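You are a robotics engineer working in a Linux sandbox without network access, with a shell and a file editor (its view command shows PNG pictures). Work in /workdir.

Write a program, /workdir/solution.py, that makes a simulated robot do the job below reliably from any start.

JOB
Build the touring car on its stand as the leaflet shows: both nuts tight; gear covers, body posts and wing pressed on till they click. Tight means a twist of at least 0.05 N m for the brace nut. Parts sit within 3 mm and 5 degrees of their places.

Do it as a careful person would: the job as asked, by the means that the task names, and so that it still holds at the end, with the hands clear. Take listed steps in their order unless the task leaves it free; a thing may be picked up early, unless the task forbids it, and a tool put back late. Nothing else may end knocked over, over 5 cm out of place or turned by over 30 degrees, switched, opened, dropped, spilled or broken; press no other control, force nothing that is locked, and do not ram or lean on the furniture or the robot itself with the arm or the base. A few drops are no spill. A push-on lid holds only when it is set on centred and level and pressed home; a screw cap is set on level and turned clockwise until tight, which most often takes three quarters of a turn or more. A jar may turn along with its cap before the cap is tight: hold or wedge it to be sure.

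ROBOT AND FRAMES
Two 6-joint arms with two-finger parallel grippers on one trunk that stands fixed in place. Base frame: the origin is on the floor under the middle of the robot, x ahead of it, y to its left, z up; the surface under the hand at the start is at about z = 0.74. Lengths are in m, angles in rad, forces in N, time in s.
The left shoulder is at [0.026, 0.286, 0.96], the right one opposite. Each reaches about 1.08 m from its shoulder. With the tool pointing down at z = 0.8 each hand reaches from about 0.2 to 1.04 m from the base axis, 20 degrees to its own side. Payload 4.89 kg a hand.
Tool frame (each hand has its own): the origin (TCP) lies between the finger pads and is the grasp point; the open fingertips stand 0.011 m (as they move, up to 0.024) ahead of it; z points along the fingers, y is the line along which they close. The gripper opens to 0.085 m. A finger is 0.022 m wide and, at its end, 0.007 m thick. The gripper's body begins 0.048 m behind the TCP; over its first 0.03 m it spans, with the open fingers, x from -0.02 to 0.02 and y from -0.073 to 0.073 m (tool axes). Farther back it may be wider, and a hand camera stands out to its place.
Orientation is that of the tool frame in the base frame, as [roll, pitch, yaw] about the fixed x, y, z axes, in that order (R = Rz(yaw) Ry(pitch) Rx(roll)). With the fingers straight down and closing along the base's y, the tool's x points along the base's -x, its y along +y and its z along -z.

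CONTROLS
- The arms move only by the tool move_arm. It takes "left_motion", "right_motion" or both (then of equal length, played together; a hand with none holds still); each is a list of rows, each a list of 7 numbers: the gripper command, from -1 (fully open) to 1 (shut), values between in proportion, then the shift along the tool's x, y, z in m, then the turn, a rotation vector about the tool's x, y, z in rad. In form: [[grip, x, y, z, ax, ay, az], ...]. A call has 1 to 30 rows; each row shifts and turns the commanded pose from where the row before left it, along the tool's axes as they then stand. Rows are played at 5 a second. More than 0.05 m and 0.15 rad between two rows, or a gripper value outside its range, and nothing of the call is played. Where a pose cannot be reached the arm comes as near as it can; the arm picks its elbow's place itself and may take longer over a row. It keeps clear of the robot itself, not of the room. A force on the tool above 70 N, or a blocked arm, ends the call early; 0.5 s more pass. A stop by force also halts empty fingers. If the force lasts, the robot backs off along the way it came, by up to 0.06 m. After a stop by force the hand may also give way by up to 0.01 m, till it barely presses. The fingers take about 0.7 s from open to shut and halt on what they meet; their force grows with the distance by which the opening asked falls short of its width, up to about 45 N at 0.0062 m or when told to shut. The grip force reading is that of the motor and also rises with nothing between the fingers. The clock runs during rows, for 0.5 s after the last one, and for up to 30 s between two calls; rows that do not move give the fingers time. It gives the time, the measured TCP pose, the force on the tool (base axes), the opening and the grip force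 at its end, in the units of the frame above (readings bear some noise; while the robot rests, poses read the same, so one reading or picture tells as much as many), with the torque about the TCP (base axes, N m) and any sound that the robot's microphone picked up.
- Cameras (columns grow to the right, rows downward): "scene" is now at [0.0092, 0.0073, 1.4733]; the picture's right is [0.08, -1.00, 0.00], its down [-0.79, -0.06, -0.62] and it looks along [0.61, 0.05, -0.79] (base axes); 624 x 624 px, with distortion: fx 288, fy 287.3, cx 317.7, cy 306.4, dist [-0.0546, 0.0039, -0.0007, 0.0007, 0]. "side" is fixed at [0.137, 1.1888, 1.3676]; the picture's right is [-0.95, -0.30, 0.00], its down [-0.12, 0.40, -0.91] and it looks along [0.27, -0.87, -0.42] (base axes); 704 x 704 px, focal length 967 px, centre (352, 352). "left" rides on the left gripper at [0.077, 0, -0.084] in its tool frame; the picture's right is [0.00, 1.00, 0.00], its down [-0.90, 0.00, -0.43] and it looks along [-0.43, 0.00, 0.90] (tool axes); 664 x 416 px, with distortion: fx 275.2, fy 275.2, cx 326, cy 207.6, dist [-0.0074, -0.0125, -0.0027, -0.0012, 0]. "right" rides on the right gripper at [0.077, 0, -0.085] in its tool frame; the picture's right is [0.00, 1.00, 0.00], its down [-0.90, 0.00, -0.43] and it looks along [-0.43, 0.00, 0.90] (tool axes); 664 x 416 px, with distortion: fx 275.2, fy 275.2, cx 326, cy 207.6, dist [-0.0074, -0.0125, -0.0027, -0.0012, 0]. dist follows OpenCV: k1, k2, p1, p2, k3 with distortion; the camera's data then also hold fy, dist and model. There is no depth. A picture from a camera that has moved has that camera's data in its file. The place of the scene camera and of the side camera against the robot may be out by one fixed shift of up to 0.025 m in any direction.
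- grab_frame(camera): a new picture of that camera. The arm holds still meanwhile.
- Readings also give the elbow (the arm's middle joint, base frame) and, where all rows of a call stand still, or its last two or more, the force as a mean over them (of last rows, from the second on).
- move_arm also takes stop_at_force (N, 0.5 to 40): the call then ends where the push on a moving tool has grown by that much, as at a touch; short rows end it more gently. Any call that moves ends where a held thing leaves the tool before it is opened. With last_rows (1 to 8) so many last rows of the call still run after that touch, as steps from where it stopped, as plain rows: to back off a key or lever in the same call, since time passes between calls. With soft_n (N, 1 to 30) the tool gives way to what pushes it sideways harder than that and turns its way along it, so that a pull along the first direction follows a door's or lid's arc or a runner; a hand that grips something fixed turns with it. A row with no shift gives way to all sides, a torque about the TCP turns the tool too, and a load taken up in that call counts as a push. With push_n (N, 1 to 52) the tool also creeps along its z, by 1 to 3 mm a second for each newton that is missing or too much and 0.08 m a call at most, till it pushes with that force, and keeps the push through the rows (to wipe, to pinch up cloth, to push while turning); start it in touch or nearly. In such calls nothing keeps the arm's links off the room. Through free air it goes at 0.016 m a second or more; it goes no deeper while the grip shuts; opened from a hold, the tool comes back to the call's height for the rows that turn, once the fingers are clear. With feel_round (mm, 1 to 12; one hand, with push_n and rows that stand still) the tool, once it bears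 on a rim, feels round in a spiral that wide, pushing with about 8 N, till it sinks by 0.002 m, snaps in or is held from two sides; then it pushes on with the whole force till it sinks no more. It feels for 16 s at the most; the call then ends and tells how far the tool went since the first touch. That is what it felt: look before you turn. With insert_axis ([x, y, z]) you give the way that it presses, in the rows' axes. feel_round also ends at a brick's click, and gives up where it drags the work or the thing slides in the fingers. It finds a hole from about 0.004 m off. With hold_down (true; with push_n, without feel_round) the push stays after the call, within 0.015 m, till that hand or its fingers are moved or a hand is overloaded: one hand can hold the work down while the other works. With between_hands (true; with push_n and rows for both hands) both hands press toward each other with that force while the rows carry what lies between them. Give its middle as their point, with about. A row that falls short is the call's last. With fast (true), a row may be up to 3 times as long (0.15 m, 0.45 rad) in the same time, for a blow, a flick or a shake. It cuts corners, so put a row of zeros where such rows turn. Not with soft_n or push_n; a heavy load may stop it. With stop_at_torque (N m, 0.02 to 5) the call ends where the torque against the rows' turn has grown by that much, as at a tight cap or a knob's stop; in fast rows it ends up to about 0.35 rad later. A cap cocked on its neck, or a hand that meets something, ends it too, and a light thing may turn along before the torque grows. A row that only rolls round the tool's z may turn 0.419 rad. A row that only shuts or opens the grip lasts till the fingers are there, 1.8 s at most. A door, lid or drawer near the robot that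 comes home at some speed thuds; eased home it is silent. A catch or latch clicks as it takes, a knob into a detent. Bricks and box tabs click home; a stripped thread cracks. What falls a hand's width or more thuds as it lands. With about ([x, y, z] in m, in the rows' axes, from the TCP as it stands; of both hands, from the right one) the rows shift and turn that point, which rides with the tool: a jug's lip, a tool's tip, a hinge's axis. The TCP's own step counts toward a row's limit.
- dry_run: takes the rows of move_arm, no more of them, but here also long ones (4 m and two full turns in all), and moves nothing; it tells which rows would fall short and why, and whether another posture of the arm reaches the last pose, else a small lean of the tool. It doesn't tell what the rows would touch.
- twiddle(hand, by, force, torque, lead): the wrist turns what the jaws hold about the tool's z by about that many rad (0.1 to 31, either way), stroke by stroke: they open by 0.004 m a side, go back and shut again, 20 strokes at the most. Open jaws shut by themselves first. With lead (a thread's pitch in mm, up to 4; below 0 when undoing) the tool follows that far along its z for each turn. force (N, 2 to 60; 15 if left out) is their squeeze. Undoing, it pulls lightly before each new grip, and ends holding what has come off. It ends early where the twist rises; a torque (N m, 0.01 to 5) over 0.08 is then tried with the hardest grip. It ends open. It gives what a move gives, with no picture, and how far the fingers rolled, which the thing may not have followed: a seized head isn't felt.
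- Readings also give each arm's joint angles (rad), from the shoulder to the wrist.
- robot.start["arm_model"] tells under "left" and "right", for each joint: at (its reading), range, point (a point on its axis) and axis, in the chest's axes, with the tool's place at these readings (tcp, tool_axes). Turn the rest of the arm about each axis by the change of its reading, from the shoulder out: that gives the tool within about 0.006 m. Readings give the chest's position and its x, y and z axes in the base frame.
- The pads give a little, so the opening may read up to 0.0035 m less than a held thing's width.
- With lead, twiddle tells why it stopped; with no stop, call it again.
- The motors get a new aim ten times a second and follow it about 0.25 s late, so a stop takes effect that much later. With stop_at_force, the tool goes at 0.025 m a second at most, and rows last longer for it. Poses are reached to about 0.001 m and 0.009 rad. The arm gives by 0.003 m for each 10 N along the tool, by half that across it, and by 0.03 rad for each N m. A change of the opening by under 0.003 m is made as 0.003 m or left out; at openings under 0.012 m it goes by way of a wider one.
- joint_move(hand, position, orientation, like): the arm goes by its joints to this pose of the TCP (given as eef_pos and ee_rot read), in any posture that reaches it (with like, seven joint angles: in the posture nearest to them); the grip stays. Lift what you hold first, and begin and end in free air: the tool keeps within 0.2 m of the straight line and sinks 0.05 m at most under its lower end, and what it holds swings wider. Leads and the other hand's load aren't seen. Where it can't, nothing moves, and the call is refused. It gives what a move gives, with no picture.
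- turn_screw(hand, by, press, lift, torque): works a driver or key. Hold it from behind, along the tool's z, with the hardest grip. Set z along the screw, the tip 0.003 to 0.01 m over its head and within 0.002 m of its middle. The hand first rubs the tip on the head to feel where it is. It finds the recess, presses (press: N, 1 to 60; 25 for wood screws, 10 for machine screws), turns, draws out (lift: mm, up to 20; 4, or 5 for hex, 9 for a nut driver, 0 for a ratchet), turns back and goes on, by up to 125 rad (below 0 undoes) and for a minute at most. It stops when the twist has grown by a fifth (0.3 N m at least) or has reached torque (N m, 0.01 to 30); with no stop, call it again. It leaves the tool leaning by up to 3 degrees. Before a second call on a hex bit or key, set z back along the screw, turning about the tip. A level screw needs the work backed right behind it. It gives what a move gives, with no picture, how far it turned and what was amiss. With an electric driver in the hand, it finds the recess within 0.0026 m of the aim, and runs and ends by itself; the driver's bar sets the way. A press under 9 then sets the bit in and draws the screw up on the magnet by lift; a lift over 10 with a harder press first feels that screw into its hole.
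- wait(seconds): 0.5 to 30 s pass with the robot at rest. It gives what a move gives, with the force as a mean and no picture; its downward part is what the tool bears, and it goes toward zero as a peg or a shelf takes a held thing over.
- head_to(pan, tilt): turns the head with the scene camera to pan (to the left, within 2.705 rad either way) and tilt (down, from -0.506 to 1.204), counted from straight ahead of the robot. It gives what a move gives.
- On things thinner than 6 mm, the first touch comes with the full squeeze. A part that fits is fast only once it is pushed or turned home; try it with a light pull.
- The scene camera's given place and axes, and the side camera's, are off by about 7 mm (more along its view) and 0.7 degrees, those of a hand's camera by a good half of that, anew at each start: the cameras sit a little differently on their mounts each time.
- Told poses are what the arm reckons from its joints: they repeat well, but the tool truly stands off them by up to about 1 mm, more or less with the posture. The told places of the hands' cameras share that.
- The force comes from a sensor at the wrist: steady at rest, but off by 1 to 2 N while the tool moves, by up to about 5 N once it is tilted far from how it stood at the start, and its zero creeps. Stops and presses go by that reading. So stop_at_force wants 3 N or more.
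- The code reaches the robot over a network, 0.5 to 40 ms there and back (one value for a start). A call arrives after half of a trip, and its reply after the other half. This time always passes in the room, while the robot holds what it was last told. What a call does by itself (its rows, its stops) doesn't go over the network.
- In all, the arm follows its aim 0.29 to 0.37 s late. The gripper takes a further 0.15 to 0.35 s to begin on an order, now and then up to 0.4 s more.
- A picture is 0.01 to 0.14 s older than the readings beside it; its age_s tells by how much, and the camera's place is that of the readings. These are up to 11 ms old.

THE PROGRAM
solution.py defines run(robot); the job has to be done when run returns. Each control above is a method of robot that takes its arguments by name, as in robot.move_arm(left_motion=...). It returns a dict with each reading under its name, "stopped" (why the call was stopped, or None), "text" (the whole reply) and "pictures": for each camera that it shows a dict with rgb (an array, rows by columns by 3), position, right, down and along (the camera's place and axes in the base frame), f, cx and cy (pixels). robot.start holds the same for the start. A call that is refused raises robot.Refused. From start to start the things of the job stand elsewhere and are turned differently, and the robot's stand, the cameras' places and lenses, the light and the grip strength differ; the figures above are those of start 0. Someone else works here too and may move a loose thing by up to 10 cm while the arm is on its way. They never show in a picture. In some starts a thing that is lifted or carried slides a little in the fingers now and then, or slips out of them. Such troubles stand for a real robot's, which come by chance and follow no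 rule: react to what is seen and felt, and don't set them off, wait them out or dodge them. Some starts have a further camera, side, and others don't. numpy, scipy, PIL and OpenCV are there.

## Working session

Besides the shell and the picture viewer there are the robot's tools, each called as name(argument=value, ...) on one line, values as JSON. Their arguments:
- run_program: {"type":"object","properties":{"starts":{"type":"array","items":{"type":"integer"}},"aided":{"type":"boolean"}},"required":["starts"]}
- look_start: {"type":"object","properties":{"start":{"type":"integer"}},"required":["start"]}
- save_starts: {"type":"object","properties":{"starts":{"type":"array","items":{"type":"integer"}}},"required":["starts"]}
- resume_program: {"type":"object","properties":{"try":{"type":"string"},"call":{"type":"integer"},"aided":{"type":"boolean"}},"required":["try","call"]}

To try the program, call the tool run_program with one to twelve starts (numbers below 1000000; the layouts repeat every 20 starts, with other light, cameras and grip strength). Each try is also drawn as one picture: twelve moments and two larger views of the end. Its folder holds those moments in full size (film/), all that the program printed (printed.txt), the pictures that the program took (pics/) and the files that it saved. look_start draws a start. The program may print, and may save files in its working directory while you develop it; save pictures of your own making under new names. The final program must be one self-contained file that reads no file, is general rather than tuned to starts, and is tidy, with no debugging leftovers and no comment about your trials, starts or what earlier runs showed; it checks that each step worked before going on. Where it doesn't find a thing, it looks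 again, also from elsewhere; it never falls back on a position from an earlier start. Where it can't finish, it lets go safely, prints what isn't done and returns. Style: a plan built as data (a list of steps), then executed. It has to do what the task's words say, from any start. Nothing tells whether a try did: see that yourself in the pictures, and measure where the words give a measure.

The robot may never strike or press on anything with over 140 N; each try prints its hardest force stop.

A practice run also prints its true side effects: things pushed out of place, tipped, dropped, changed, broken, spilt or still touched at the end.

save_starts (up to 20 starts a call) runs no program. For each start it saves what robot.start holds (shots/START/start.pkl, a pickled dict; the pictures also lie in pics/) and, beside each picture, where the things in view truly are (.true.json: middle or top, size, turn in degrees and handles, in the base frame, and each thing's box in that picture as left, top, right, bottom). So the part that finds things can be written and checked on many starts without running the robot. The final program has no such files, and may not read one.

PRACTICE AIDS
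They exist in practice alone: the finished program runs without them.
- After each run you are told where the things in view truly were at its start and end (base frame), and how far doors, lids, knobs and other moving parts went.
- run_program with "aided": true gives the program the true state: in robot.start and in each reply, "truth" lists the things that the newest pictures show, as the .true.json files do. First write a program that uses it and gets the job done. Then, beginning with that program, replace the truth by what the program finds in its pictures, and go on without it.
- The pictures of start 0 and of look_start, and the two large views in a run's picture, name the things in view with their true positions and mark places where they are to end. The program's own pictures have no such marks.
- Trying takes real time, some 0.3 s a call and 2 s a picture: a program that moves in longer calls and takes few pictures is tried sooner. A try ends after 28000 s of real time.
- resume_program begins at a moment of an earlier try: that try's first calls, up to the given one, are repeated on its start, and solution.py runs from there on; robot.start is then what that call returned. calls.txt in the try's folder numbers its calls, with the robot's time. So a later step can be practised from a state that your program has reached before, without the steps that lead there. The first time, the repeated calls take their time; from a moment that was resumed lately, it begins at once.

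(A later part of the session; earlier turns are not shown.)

```bash
cd /workdir && wc -l src/*.py && cat src/a_geom.py src/b_shapes.py
```

```text
   245 src/a_geom.py
   135 src/b_shapes.py
    89 src/c_kinds.py
   201 src/c_view.py
   180 src/d_hand.py
   273 src/e_find.py
   237 src/f_grasp.py
   202 src/g_scout.py
   275 src/h_build.py
    58 src/x_debug.py
    48 src/z_plan.py
  1943 total
import functools
import itertools
import math
from dataclasses import dataclass

import cv2
import numpy as np
from scipy.optimize import least_squares
from scipy.spatial import ConvexHull, KDTree
from scipy.spatial.transform import Rotation

# ---------------------------------------------------------------------------
# Poses are 4 x 4 matrices; lengths are in mm, angles in rad.
# ---------------------------------------------------------------------------

X, Y, Z = np.eye(3)
DEG = math.pi / 180


def unit(v):
    return v / np.linalg.norm(v, axis=-1, keepdims=True)


def cross(a, b):
    return np.array([a[1] * b[2] - a[2] * b[1], a[2] * b[0] - a[0] * b[2], a[0] * b[1] - a[1] * b[0]])


def turn(axis, angle):
    return cv2.Rodrigues(np.asarray(axis, float) * angle)[0]


def rotvec(rot):
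    return Rotation.from_matrix(rot[:3, :3]).as_rotvec()


def pose_of(at=(0, 0, 0), rot=None):
    pose = np.eye(4)
    pose[:3, 3] = at
    if rot is not None:
        pose[:3, :3] = rot
    return pose


def inverse(pose):
    return pose_of(-pose[:3, :3].T @ pose[:3, 3], pose[:3, :3].T)


def moved(pose, points):
    return np.asarray(points, float) @ pose[:3, :3].T + pose[:3, 3]


def shifted(pose, by):
    return pose_of(pose[:3, 3] + by, pose[:3, :3])


def nudged(pose, step):
    """The pose after a shift step[:3] and a turn step[3:], both in its own axes."""
    return pose @ pose_of(step[:3], turn(step[3:], 1.0))


def offset(start, end):
    """The step that nudges start onto end."""
    between = inverse(start) @ end
    return np.r_[between[:3, 3], rotvec(between)]


def heading(pose):
    return math.atan2(pose[1, 0], pose[0, 0])


def angle_between(a, b):
    return math.atan2(math.hypot(*cross(a, b)), np.dot(a, b))


def swing(a, b):
    """The least rotation that takes direction a to direction b."""
    axis = np.cross(a, b)
    if np.linalg.norm(axis) < 1e-9:
        axis = np.cross(a, X if abs(a[0]) < 0.9 else Y)
    return turn(unit(axis), angle_between(a, b))


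# ---------------------------------------------------------------------------
# Shapes: unions of convex solids
# ---------------------------------------------------------------------------

@dataclass
class Solid:
    corners: np.ndarray
    colour: str
    traced: bool = True  # its edges show well in pictures


def box(xs, ys, zs, colour, traced=True):
    return Solid(np.array(list(itertools.product(xs, ys, zs)), float), colour, traced)


def prism(outline, axis, span, colour, traced=True):
    """A convex outline drawn out along axis 0, 1 or 2."""
    return Solid(np.array([np.insert(np.array(p, float), axis, s) for p in outline for s in span]), colour, traced)


def rod(axis, centre, profile, colour, traced=True):
    """A turned solid; profile lists (place along the axis, diameter)."""
    sides = 24 if max(d for _, d in profile) > 9 else 16
    angles = np.arange(sides) * 2 * math.pi / sides
    ring = np.c_[np.cos(angles), np.sin(angles)] / (1 + math.cos(math.pi / sides))
    return Solid(np.vstack([np.insert(ring * d + centre, axis, s, axis=1) for s, d in profile]), colour, traced)


def mirrored(solids, axis):
    flip = 1 - 2 * np.eye(3)[axis]
    return solids + [Solid(s.corners * flip, s.colour, s.traced) for s in solids]


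def within(points, low, high):
    inside = (points > low) & (points < high)
    return points[inside[:, 0] & inside[:, 1] & inside[:, 2]]


def faces_and_edges(corners):
    """The face planes of a convex solid and its edges (two ends, two faces)."""
    hull = ConvexHull(corners)
    same = np.abs(hull.equations[:, None] - hull.equations[None]).max(axis=2) < 1e-6
    first, face = np.unique(same.argmax(axis=1), return_inverse=True)
    edges = [(*corners[np.delete(hull.simplices[i], k)], face[i], face[j])
             for i, around in enumerate(hull.neighbors) for k, j in enumerate(around) if face[i] < face[j]]
    return hull.equations[first], edges


class Shape:
    """Convex solids with sample points along their edges, which are rounded by the fillet; marks are the rims
    of holes in a face."""

    def __init__(self, solids, marks=(), spacing=1.5, fillet=0):
        self.solids = solids
        self.corners = np.vstack([s.corners for s in solids])
        ends = np.cumsum([0] + [len(s.corners) for s in solids])
        self.spans = [slice(a, b) for a, b in zip(ends, ends[1:])]
        self.low, self.high = self.corners.min(axis=0), self.corners.max(axis=0)
        self.middle = (self.low + self.high) / 2
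        self.radius = np.linalg.norm(self.corners - self.middle, axis=1).max()
        planes, samples, self.first_plane = [], [], []
        for k, solid in enumerate(solids):
            faces, edges = faces_and_edges(solid.corners)
            self.first_plane.append(len(planes))
            for a, b, i, j in edges if solid.traced else ():
                length = np.linalg.norm(b - a)
                count = max(1, round(length / spacing))
                shared = [*(b - a) / length, *faces[i, :3], *faces[j, :3], k, len(planes) + i, len(planes) + j]
                samples += [[*point, *shared] for point in a + np.outer((np.arange(count) + 0.5) / count, b - a)]
            planes += list(faces)
        self.planes = np.array(planes)
        self.faces = np.split(self.planes, self.first_plane[1:])
        self.centres = np.array([s.corners.mean(axis=0) for s in solids])
        self.radii = np.array([np.linalg.norm(s.corners - c, axis=1).max() for s, c in zip(solids, self.centres)])
        self.bounds = np.array([(s.corners.min(axis=0), s.corners.max(axis=0)) for s in solids])
        samples = np.array(samples).reshape(-1, 15)
        samples = samples[~self._seams(samples)]
        for centre, normal, diameter in marks:
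            frame = swing(Z, np.array(normal, float))
            rim = [np.r_[centre + frame @ [math.cos(a), math.sin(a), 0] * diameter / 2,
                         frame @ [-math.sin(a), math.cos(a), 0], normal, np.zeros(3), -1, -1, -1]
                   for a in np.arange(0, 2 * math.pi, spacing / diameter)]
            samples = np.vstack([samples, rim])
        self.points, self.tangents, self.normals_a, self.normals_b = np.split(samples[:, :12], 4, axis=1)
        self.outline = np.vstack([self.corners, self.points])
        self.owner = samples[:, 12].astype(int)  #dbg
        self.plane_ids = samples[:, 13:].astype(int)  #dbg
        cosines = np.einsum('ij,ij->i', self.normals_a, self.normals_b)
        self.rounded = cosines > math.cos(24 * DEG)
        inset = (np.sqrt(2 / (1 + cosines.clip(-0.3))) - 1) * self.normals_b.any(axis=1)
        self.traces = self.points - fillet * inset[:, None] * unit(self.normals_a + self.normals_b)

    def _seams(self, samples):
        """Which samples lie where one face runs on flush into another of the same colour."""
        points, tangents, first, second = np.split(samples[:, :12], 4, axis=1)
        colours = np.array([s.colour for s in self.solids])
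        alike = colours[samples[:, 12].astype(int)][:, None] == colours[None]
        seam = self.distances(points).min(axis=1, initial=1) < -0.05
        for normal, other in ((first, second), (second, first)):
            onward = np.cross(tangents, normal)
            onward *= np.sign(np.einsum('ij,ij->i', onward, other))[:, None]
            under = (self.distances(points + 0.2 * onward - 0.03 * normal) < 0) & alike
            over = self.distances(points + 0.2 * onward + 0.03 * normal) < 0
            seam |= under.any(axis=1) & ~over.any(axis=1)
        return seam

    def distances(self, points):
        """A lower bound of the signed distance from each point to each solid."""
        return np.maximum.reduceat(points @ self.planes[:, :3].T + self.planes[:, 3], self.first_plane, axis=1)

    def nearest(self, points, limit):
        """The least of these distances, or the limit."""
        points = within(points, self.low - limit, self.high + limit)
        least = limit
        if len(points):
            close = (self.bounds[:, 0] < points.max(axis=0) + limit) & (self.bounds[:, 1] > points.min(axis=0) - limit)
            for k in np.flatnonzero(close.all(axis=1)):
                near = within(points, self.bounds[k, 0] - limit, self.bounds[k, 1] + limit)
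                if len(near):
                    least = min(least, (self.faces[k][:, :3] @ near.T + self.faces[k][:, 3:]).max(axis=0).min())
        return least

    def hides(self, eye, points, slack=0.4):
        """Which points lie behind a solid as seen from the eye."""
        rays, to_solids = points - eye, self.centres - eye
        lengths = np.linalg.norm(rays, axis=1)
        cones = np.sqrt(np.maximum(np.sum(to_solids ** 2, axis=1) - self.radii ** 2, 0))
        passing = to_solids @ rays.T >= np.where(cones > 0, cones, -np.inf)[:, None] * lengths
        hidden = np.zeros(len(points), bool)
        for k in np.flatnonzero(passing.any(axis=1)):
            index, planes = np.flatnonzero(passing[k] & ~hidden), self.faces[k]
            slope = planes[:, :3] @ rays[index].T + 1e-12
            crossing = -(planes[:, :3] @ eye + planes[:, 3] + 0.02)[:, None] / slope
            enter, leave = np.where(slope < 0, crossing, 0).max(axis=0), np.where(slope > 0, crossing, 9).min(axis=0)
            hidden[index] = (enter < leave) & (enter < 1 - slack / lengths[index])
        return hidden

    def edges_seen(self, eye):
        """The indices of the samples that make an edge in a picture taken from the eye."""
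        rays = unit(self.points - eye)
        a = np.einsum('ij,ij->i', rays, self.normals_a) < 0
        b = np.einsum('ij,ij->i', rays, self.normals_b) < 0
        lengthwise = np.abs(np.einsum('ij,ij->i', rays, self.tangents)) > 0.95
        index = np.flatnonzero(np.where(self.rounded, a != b, a | b) & ~lengthwise)
        return index[~self.hides(eye, self.points[index])]


def gap(shape, pose, things, limit, enough=0):
    """The least distance, up to the limit, between the shape at that pose and the things (shape, pose).
    An overlap is negative and is measured only until it is deeper than enough."""
    least, to_shape = limit, inverse(pose)
    between = to_shape @ np.array([at for _, at in things])
    middles, halves = np.array([(other.middle, other.high - other.middle) for other, _ in things]).swapaxes(0, 1)[..., None]
    apart = np.abs((between[:, :3, :3] @ middles)[..., 0] + between[:, :3, 3] - shape.middle)
    spare = apart - (np.abs(between[:, :3, :3]) @ halves)[..., 0] - (shape.high - shape.middle)
    for k in np.flatnonzero(spare.max(axis=1) < limit):
        other = things[k][0]
        least = min(least, shape.nearest(moved(between[k], other.points), max(least, 0)))
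        if least >= enough:
            least = min(least, other.nearest(moved(inverse(between[k]), shape.outline), max(least, 0)))
        if least < enough:
            break
    return least
# ---------------------------------------------------------------------------
# The kit. The car's frame lies on the mat under the chassis: x to the rear, z up.
# ---------------------------------------------------------------------------

PLATE = 22.0


def rounded(a, b, corner):
    return [(sx * (a - dx), sy * (b - dy)) for sx in (-1, 1) for sy in (-1, 1) for dx, dy in ((0, corner), (corner, 0))]


def block(a, b, top, colour, chamfer=1.5):
    """A box with a chamfer round its foot."""
    levels = ((chamfer, 0), (0, chamfer), (0, top))
    return Solid(np.array([(sx * (a - c), sy * (b - c), z) for sx in (-1, 1) for sy in (-1, 1) for c, z in levels]), colour)


def tray(x, y, length, width):
    section = ((0, 0), (0, 4.5), (1.5, 6), (2.4, 6), (2.4, 0))
    wall = lambda centre, half, side: [(centre + side * (half + out), PLATE + up) for out, up in section]
    a, b = length / 2, width / 2
    return ([prism(wall(y, b, side), 0, (x - a - 2.4, x + a + 2.4), 'black') for side in (-1, 1)]
            + [prism(wall(x, a, side), 1, (y - b, y + b), 'black') for side in (-1, 1)])


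def chassis_shape():
    plate = [prism(outline, 2, (18.4, PLATE), 'white') for outline in (
        [(sx * x, sy * y) for sx in (-1, 1) for sy in (-1, 1) for x, y in ((70.6, 54), (87.6, 22))],
        [(x, s * 22) for s in (-1, 1) for x in (-130, -87.6)],
        [(x, s * y) for s in (-1, 1) for x, y in ((-130, 22), (-142, 30), (-160, 30))],
        [(x, s * y) for s in (-1, 1) for x, y in ((87.6, 22), (140, 22), (160, 10))])]
    gearbox = mirrored([box((77, 93.5), (12.2, 17), (PLATE, 51.5), 'black'),
                        box((93.5, 106.5), (12.2, 17), (PLATE, 35.5), 'black'),
                        box((106.5, 123), (12.2, 17), (PLATE, 51.5), 'black'),
                        box((77, 80.5), (4.5, 12.2), (PLATE, 51.5), 'black')], 1)
    gearbox += [box((77, 80.5), (-4.5, 4.5), (PLATE, 37), 'black'),
                box((120, 123), (-12.2, 12.2), (PLATE, 51.5), 'black'),
                rod(2, (131, 0), [(PLATE, 9), (61.5, 9)], 'red'),
                rod(2, (131, 0), [(61.5, 5.5), (74.5, 5.5)], 'white')]
    studs = [solid for x in (-32, 60) for solid in (rod(2, (x, -35), [(PLATE, 9), (40.3, 9)], 'red'),
                                                    rod(2, (x, -35), [(40.3, 4), (53, 4)], 'white'))]
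    cradle = [box((x - 2.8, x + 2.8), ys, (PLATE, top), 'red') for x in (16, 44)
              for ys, top in (((9.1, 12.6), 44), ((12.6, 41.6), 27.5), ((41.6, 45.1), 44))]
    cradle += [box(xs, (20.1, 34.1), (PLATE, 33), 'red') for xs in ((4.5, 7.5), (52.5, 55.5))]
    ends = mirrored([rod(2, (-151.5, 16), [(PLATE, 5.6), (40, 5.6)], 'black')], 1)
    ends += [box((146.2, 157.8), (-9, 9), (PLATE, 51), 'black'), box((149.7, 154.3), (-5.7, 5.7), (51, 62), 'black')]
    trays = tray(14, -35, 73.2, 31.2) + tray(-56, -35, 21.2, 27.2) + tray(-55.3, 33, 16.4, 33.2) + tray(-16.5, 33, 31.2, 27.2)
    return Shape(plate + mirrored(gearbox, 0) + studs + cradle + ends + trays, spacing=2)


def fixture_shape():
    """What stands fixed on the mat: the stand with its pegs, and the rests and chocks for loose parts."""
    def lump(x, y, length, width, top):
        return box((x - length / 2, x + length / 2), (y - width / 2, y + width / 2), (0, top), 'grey')

    stand = [lump(40, 57.5, 12, 4, 21), lump(90, 29, 5, 5, 21)]
    chocks = [lump(x, 70, 5, 18, 3) for x in (225.5, 259)]
    paired = mirrored(stand + chocks, 1) + [lump(90, -130, 6, 28, 8), lump(322, -20, 4, 4, 4)]
    brace_rests = [lump(x, -197, 6, 20, 8) for x in (-197.5, -133)]
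    cradle = [lump(x, y, 5, width, top) for x in (114, 142) for y, width, top in ((-213.5, 3.5, 19), (-197.5, 28.5, 3), (-181.5, 3.5, 19))]
    shaft_rests = [lump(x, -198, 6, 13, 20) for x in (208, 339)]
    return Shape(mirrored(paired, 0) + brace_rests + cradle + shaft_rests + [lump(0, 0, 114, 60, 19)], spacing=2)


def holes(places, faces, diameter):
    return [((*place, z), normal, diameter) for place in places for z, normal in zip(faces, (-Z, Z))]


CHASSIS, FIXTURES = chassis_shape(), fixture_shape()
MAT = box((-365, 365), (-246, 94), (-8, 0), 'grey', traced=False)
ROOM = Shape([MAT, box((-900, 1500), (-700, 400), (-60, -8), 'green', traced=False),  # table
              prism([(122, -8), (240, 208), (340, -8)], 0, (-168, 168), 'white'),  # leaflet
              box((-900, 1500), (380, 500), (-8, 900), 'white', traced=False),  # wall
              box((-400, 400), (200, 380), (480, 900), 'grey', traced=False),  # shelf
              box((545, 1500), (-60, 380), (-8, 70), 'grey', traced=False),  # the next table's things
              box((545, 1500), (120, 380), (70, 250), 'white', traced=False)], spacing=8)

SHAPES = dict(
    battery=Shape([block(36, 15, 19, 'purple')]),
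    brace=Shape([prism(rounded(54, 7, 1.5), 2, (0, 4), 'yellow'), box((-18, 18), (-4, 4), (4, 12), 'yellow')],
                holes([(-46, 0), (46, 0)], (0, 4), 5)),
    nut=Shape([rod(2, (0, 0), [(0, 10), (3, 10)], 'brass'), rod(2, (0, 0), [(3, 16), (13, 16)], 'brass')],
              holes([(0, 0)], (0, 13), 4.2), spacing=1),
    control=Shape([box((-15, 15), (-13, 13), (0, 8.5), 'black'), box((-15, 15), (-13, 13), (8.5, 11.5), 'green')]
                  + [box((-15, 15), (y - 0.9, y + 0.9), (11.5, 20), 'green') for y in np.linspace(-11.6, 11.6, 7)]),
    servo=Shape([box((-7.5, 7.5), (-16, 16), (0, 27), 'blue'), rod(2, (0, -10), [(27, 11), (30, 11)], 'black'),
                 prism([(4, -14), (4, -6), (-15, -8), (-15, -12)], 2, (30, 32.5), 'white')]),
    receiver=Shape([block(10, 13, 16, 'white')]),
    motor=Shape([rod(0, (0, 0), [(-22, 28), (-15, 28)], 'black'), rod(0, (0, 0), [(-15, 28), (22, 28)], 'white'),
                 rod(0, (0, 0), [(22, 3), (26, 3)], 'white'), rod(0, (0, 0), [(26, 17.5), (32, 17.5)], 'brass')]),
    axle=Shape([rod(1, (0, 0), [(-3, 25.5), (3, 25.5)], 'cream')]
               + mirrored([rod(1, (0, 0), [(3, 22), (9.5, 22), (11, 19.5)], 'cream'),
                           rod(1, (0, 0), [(11, 12), (17, 12)], 'white'), rod(1, (0, 0), [(17, 6), (58, 6)], 'white'),
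                           rod(1, (0, 0), [(58, 54), (61, 60), (79, 60), (82, 54)], 'black')], 1),
               [((0, s * y, 0), (0, s * out, 0), 46) for s in (-1, 1) for y, out in ((58, -1), (82, 1))]),
    shaft=Shape([rod(0, (0, 0), [(-76, 6), (56, 6)], 'red'), rod(0, (0, 0), [(56, 36.5), (62, 36.5)], 'white'),
                 rod(0, (0, 0), [(62, 6), (76, 6)], 'red')]
                + mirrored([rod(0, (0, 0), [(76, 8), (81, 8)], 'white'),
                            rod(0, (0, 0), [(81, 10.5), (82, 10.5), (86, 6)], 'grey')], 0)),
    cover=Shape([box((-26, 26), (-20, 20), (10, 12.5), 'orange')]
                + mirrored([box((-26, 26), (17.5, 20), (0, 10), 'orange')], 1)
                + mirrored([box((23.5, 26), (-17.5, 17.5), (0, 10), 'orange')], 0)),
    deck=Shape([prism(rounded(140, 11, 3), 2, (0, 3), 'black'), box((-20, 20), (-5, 5), (3, 13), 'green')],
               holes([(-131, 0), (131, 0)], (0, 3), 6.5), spacing=2),
    post=Shape([rod(2, (0, 0), [(0, 13), (19, 13), (20, 11)], 'white'), rod(2, (0, 0), [(20, 6.4), (32, 5.2)], 'white')],
               [((0, 0, 0), -Z, 7)], spacing=1),
    wing=Shape([box((-5.6, 7), (-9.3, 9.3), (0, 21), 'teal'),
                prism([(-9, 21), (-9, 27.5), (21, 33), (21, 29)], 1, (-48, 48), 'teal')]
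               + mirrored([prism([(-10, 18.7), (-10, 29.6), (22.5, 36.8), (22.5, 18.7)], 1, (48, 50), 'teal')], 1)),
    bumper=Shape([prism([(-16.2, 0)] + [(x, s * y) for s in (-1, 1) for x, y in
                                        ((-12.6, 27), (-3, 44), (0, 46), (8.5, 46), (11, 43.5))], 2, (0, 16), 'grey')],
                 holes([(0, -16), (0, 16)], (0, 16), 7)),
)


def tip_reach(opening):
    """How far the fingertips stand ahead of the TCP."""
    return math.sqrt(57.5 ** 2 - (opening / 2 - 5.5) ** 2) - 33


@functools.cache
def gripper_shape(opening):
    """Fingers and palm in the tool's frame."""
    tip, pad = tip_reach(opening), opening / 2
    finger = [box((-11, 11), (pad, pad + 7.5), (tip - 37.5, tip), 'black'),
              prism([(pad + 7.5, tip - 6), (pad + 13, tip - 6), (pad + 32, tip - 43), (pad + 7.5, tip - 43)],
                    0, (-8, 8), 'black'),
              prism([(pad, tip - 37.5), (pad + 32, tip - 41), (pad + 32, tip - 55), (42, -75), (0, -75), (0, -48)],
                    0, (-20, 20), 'black')]
    return Shape(mirrored(finger, 1), spacing=3)


WRIST_SHAPE = Shape([rod(2, (0, 0), [(-150, 90), (-104, 80), (-70, 76)], 'black'),
                     rod(2, (0, 0), [(-300, 100), (-150, 90)], 'black'),
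                     box((-57, 100), (-15, 15), (-121, -84), 'black')], spacing=8)
```

```bash
cd /workdir && cat src/c_kinds.py src/d_hand.py
```

```text
@dataclass(eq=False)
class Kind:
    """A sort of part. key is the colour it is noticed by; spin is the axis it is round about, if any;
    twin says that a half turn about its z leaves it the same."""
    name: str
    key: str
    spin: np.ndarray = None
    twin: bool = False
    plain: bool = False
    count: int = 1

    def __post_init__(self):
        self.shape = SHAPES[self.name]
        hulls = [ConvexHull(s.corners) for s in self.shape.solids]
        keyed = np.array([h.area * (s.colour == self.key) for h, s in zip(hulls, self.shape.solids)])
        self.key_point = np.average(self.shape.centres, axis=0, weights=keyed)
        self.key_area = keyed.sum() / 4
        self.mass_point = np.average(self.shape.centres, axis=0, weights=[h.volume for h in hulls])
        self.ups = self.resting_ways()

    def resting_ways(self):
        """The directions that can point up while the part lies still, upright first."""
        around = np.array([np.cos(np.arange(24) * 15 * DEG), np.sin(np.arange(24) * 15 * DEG), np.zeros(24)])
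        ups = [Z]
        for plane in faces_and_edges(self.shape.corners)[0]:
            foot = self.shape.corners[self.shape.corners @ plane[:3] + plane[3] > -0.3]
            wide = ((foot - self.mass_point) @ swing(Z, plane[:3]) @ around).max(axis=0).min() > 0.4
            if wide and all(self.apart(-plane[:3], up) > 12 * DEG for up in ups):
                ups.append(-plane[:3])
        return ups

    def apart(self, a, b):
        """The angle between two directions of the part, as far as its symmetry tells them apart."""
        if self.spin is not None:
            return abs(angle_between(a, self.spin) - angle_between(b, self.spin))
        return min(angle_between(a, b * flip) for flip in ([1, 1, 1], [-1, -1, 1])[:1 + self.twin])

    def resting(self, up, yaw, place):
        """The pose in which the part lies with its key point over the place."""
        rot = turn(Z, yaw) @ swing(up, Z)
        x, y, _ = rot @ self.key_point
        return pose_of(place - np.array([x, y, (self.shape.corners @ up).min()]), rot)


KINDS = {kind.name: kind for kind in (
    Kind('axle', 'cream', spin=Y, twin=True, count=2), Kind('deck', 'green', twin=True), Kind('shaft', 'red', spin=X),
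    Kind('battery', 'purple', twin=True, plain=True), Kind('wing', 'teal'), Kind('cover', 'orange', twin=True, count=2),
    Kind('brace', 'yellow', twin=True), Kind('servo', 'blue'), Kind('control', 'green', twin=True),
    Kind('motor', 'white', spin=X), Kind('bumper', 'grey', plain=True), Kind('nut', 'brass', spin=Z, count=2),
    Kind('receiver', 'white', twin=True, plain=True), Kind('post', 'white', spin=Z, count=2))}


@dataclass(eq=False)
class Part:
    """One part. Its pose is in the base frame while it is loose and in the car's once it is fitted;
    it is None while the part is in a hand or has not been found."""
    kind: Kind
    pose: np.ndarray = None
    fitted: bool = False
    last_seen: np.ndarray = None


class Bench:
    """What is known of the workplace. The mat's frame is the car's, but stays put when the chassis shifts."""

    def __init__(self, car):
        self.car = car
        self.mat = pose_of(car[:3, 3], turn(Z, heading(car)))
        self.parts = [Part(kind) for kind in KINDS.values() for _ in range(kind.count)]

    def things(self, but=None):
        """The shapes on the mat with their poses."""
        return [(CHASSIS, self.car), (FIXTURES, self.mat)] + [
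            (part.kind.shape, self.car @ part.pose if part.fitted else part.pose)
            for part in self.parts if part.pose is not None and part is not but]

    def obstacles(self, but=None):
        return [(ROOM, self.mat)] + self.things(but)

    def level(self, points):
        """The height of the mat or the table under the points."""
        low, high = MAT.corners.min(axis=0), MAT.corners.max(axis=0)
        local = moved(inverse(self.mat), points)
        return self.mat[2, 3] + low[2] * ((local < low + 4) | (local > high - 4))[..., :2].any(axis=-1)

    def holds(self, place):
        """Whether a part of the kit can lie there."""
        x, y, _ = moved(inverse(self.mat), place)
        return abs(x) < 530 and -300 < y < (125 if abs(x) < 175 else 260)
# ---------------------------------------------------------------------------
# The arms
# ---------------------------------------------------------------------------

DOWN = np.diag([-1.0, 1.0, -1.0])
OPEN = 85.0


class Trouble(Exception):
    """A step did not go as planned."""


class Lost(Trouble):
    """Trying the step again would not help."""


@dataclass(eq=False)
class Load:
    """A held part, its pose in the tool's frame, and the grasp that it was taken with."""
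    part: Part
    pose: np.ndarray
    grasp: 'Grasp'


class Hand:
    """One arm with its gripper and camera. Rows add up on the commanded pose, which is kept in aim."""

    WRIST, ASIDE, LINK, REACH, ROLL = 242, 134, 100, 800, 2.98

    def __init__(self, robot, side):
        self.robot, self.side = robot, side
        self.sign = 1 if side == 'left' else -1
        start = robot.start
        self.base = (np.array(start['chest position']) + start['arm_model'][side]['point'][0]) * 1000
        self.read(start)
        self.aim = self.pose
        self.asked, self.load = OPEN, None
        self.home = pose_of((420, self.sign * 600, 1080), DOWN)
        self.told_mount = inverse(self.pose) @ told_pose(start['pictures'][side])
        self.mount, self.calibrated = self.told_mount, False
        self.mat_colour = np.array([146, 151, 141], np.float32)

    def read(self, reply):
        value = lambda name: np.array(reply[f'{self.side}_{name}'])
        self.pose = pose_of(value('eef_pos') * 1000, Rotation.from_euler('xyz', value('ee_rot')).as_matrix())
        self.opening = float(value('opening')) * 1000
        self.force = value('mean force' if f'{self.side}_mean force' in reply else 'ft_force')
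        self.text = reply.get('text', '')

    def wrist(self, position, along):
        """The tool's axes with the last joint at zero."""
        x, y, _ = position - self.WRIST * along - self.base
        bearing = math.atan2(y, x) + self.sign * math.asin(min(1, self.ASIDE / math.hypot(x, y)))
        back = unit(cross((-math.sin(bearing), math.cos(bearing), 0), along))
        return np.array([back, cross(along, back), along]).T

    def posture(self, pose):
        """How far the arm is stretched, the height of its wrist and the angle of its last joint."""
        position, along = pose[:3, 3], pose[:3, 2]
        frame = self.wrist(position, along)
        joint = position - self.WRIST * along + self.LINK * frame[:, 0]
        stretch = math.sqrt(max(0, np.sum(np.square(joint - self.base)) - self.ASIDE ** 2))
        return stretch, joint[2], heading(frame.T @ pose[:3, :3])

    def reaches(self, pose, floor):
        """Whether the arm gets to the pose, with its wrist well above the floor and not far on the other's side."""
        stretch, height, roll = self.posture(pose)
        return 200 < stretch < self.REACH and height > floor + 122 and abs(roll) < self.ROLL and self.sign * pose[1, 3] > -330

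    def strain(self, pose):
        """A cost for poses near the limits of the arm or on the other's side."""
        stretch, _, roll = self.posture(pose)
        return 0.03 * max(0, stretch - self.REACH + 50) + max(0, abs(roll) - 2.2) + 0.005 * max(0, 60 - self.sign * pose[1, 3])

    def drawn_in(self, pose):
        """The pose, brought toward the shoulder as far as is needed to reach it."""
        while self.posture(pose)[0] > self.REACH + 5:
            pose = shifted(pose, 5 * unit(self.base - pose[:3, 3]) * [1, 1, 0])
        return pose

    def line(self, start, goal, step=40):
        """Poses along a straight line; the last joint turns the way that stays within its range."""
        way, tilt = goal[:3, 3] - start[:3, 3], rotvec(swing(start[:3, 2], goal[:3, 2]))
        roll, length = self.posture(start)[2], np.linalg.norm(way)
        spin = self.posture(goal)[2] - roll
        count = max(1, math.ceil(max(length / step, (abs(spin) + np.linalg.norm(tilt)) / 0.13 + length / 60)))
        poses = []
        for t in np.arange(1, count + 1) / count:
            position = start[:3, 3] + t * way
            poses.append(pose_of(position, self.wrist(position, turn(tilt, t) @ start[:3, 2]) @ turn(Z, roll + t * spin)))
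        return poses

    def rows(self, poses):
        rows = []
        for pose in poses:
            step = offset(self.aim, pose)
            rows.append([1 - 2 * self.asked / OPEN, *(step[:3] / 1000).tolist(), *step[3:].tolist()])
            self.aim = pose
        return rows

    def play(self, poses, **options):
        """Runs through the poses; tells whether the arm was stopped on the way."""
        for first in range(0, len(poses), 30):
            reply = self.robot.move_arm(**{f'{self.side}_motion': self.rows(poses[first:first + 30])}, **options)
            self.read(reply)
            error = offset(self.aim, self.pose)
            if (reply['stopped'] and options.get('stop_at_force') != 3) or 'heard' in self.text: note('   ', self.side, heard(reply), self.force)  #dbg
            if reply['stopped']:
                self.aim = self.pose
            elif np.linalg.norm(error[:3]) < 1.2:
                self.aim = nudged(self.aim, 0.2 * error)
            if self.load and self.opening < self.asked + 1:
                part, self.load = self.load.part, None
                part.last_seen = self.pose[:3, 3]
                raise Trouble(f'the {part.kind.name} slipped out of the fingers')
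            if reply['stopped']:
                return True
        return False

    def follow(self, poses, tolerance=5):
        """Moves through free air and comes to rest at the last pose."""
        if self.play(poses + poses[-1:]) or np.linalg.norm(self.pose[:3, 3] - poses[-1][:3, 3]) > tolerance:
            note('    short by', self.pose[:3, 3] - poses[-1][:3, 3], self.posture(poses[-1]), self.text[-300:])  #dbg
            self.aim = self.pose
            raise Trouble(f'the {self.side} arm did not get where it was sent')

    def go(self, goal):
        self.follow(self.line(self.aim, goal))

    def creep(self, goal, force, step=5, still=0):
        """Moves slowly to the goal and rests for so many rows; tells whether the push grew by that force on the way."""
        return self.play(self.line(self.aim, goal, step) + [goal] * still, stop_at_force=force)

    def corrected(self, goal):
        """The aim that brings the tool nearest to the goal; the arm goes in steps of 1 mm and half a degree."""
        shift, spin = goal[:3, 3] - self.pose[:3, 3], rotvec(goal @ inverse(self.pose)) / (0.5 * DEG)
        return pose_of(self.aim[:3, 3] + np.rint(shift), turn(np.rint(spin), 0.5 * DEG) @ self.aim[:3, :3])

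    def settle(self, goal):
        if np.abs(offset(self.aim, aim := self.corrected(goal))).max() > 1e-6:
            self.creep(aim, 8)

    def feel(self, reach, push):
        """Feels round for the hole while pushing down, then stops pushing."""
        reply = self.robot.move_arm(**{f'{self.side}_motion': self.rows([self.aim] * 5)}, feel_round=reach, push_n=push,
                                    insert_axis=(-self.aim[2, :3]).tolist())
        before = self.pose  #dbg
        self.read(reply)
        note('    feel', reach, push, self.pose[:3, 3] - before[:3, 3], self.force, str(reply['stopped']).split('hand): ')[-1][:60], [l.split(':')[-1] for l in self.text.split('\n') if 'first touch' in l or 'heard' in l])  #dbg
        self.aim = self.pose

    def grip(self, opening):
        self.asked = min(max(opening, 0), OPEN)
        self.play([self.aim] * 3)

    def twiddle(self, by, torque):
        """Screws the held nut down; gives how far the fingers rolled and whether the twist rose to the torque."""
        reply = self.robot.twiddle(hand=self.side, by=by, force=15, torque=torque, lead=1.0)
        self.read(reply)
        self.aim, self.asked = self.pose, self.opening
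        return abs(reply['fingers rolled']), 'torque' in (reply['stopped'] or '')

    def look(self):
        return View(self.robot.grab_frame(camera=self.side)['pictures'][self.side], self)

    def body(self, pose):
        """The shapes of the hand and its load with the tool at that pose."""
        load = [(self.load.part.kind.shape, pose @ self.load.pose)] if self.load else []
        return [(gripper_shape(round(self.asked)), pose), (WRIST_SHAPE, pose)] + load

    def view_pose(self, target, bearing, slant, distance):
        """The tool pose that has the target in the clear part of the picture, seen from the given distance
        along a ray that is slanted from straight down toward the bearing."""
        ray = turn(Z, bearing) @ turn(Y, -slant) @ np.c_[Y, X, -Z]
        return pose_of(target - distance * ray[:, 2], ray @ turn(X, -15 * DEG)) @ inverse(self.mount)

    def leaned(self, pose, pivot):
        """The pose, then the same leaned ever farther about the pivot, the way that lengthens the reach."""
        axis = unit(np.cross(pivot - self.base, Z))
        return [pose_of(pivot, turn(axis, lean * DEG)) @ shifted(pose, -pivot) for lean in range(0, 45, 6)]
```

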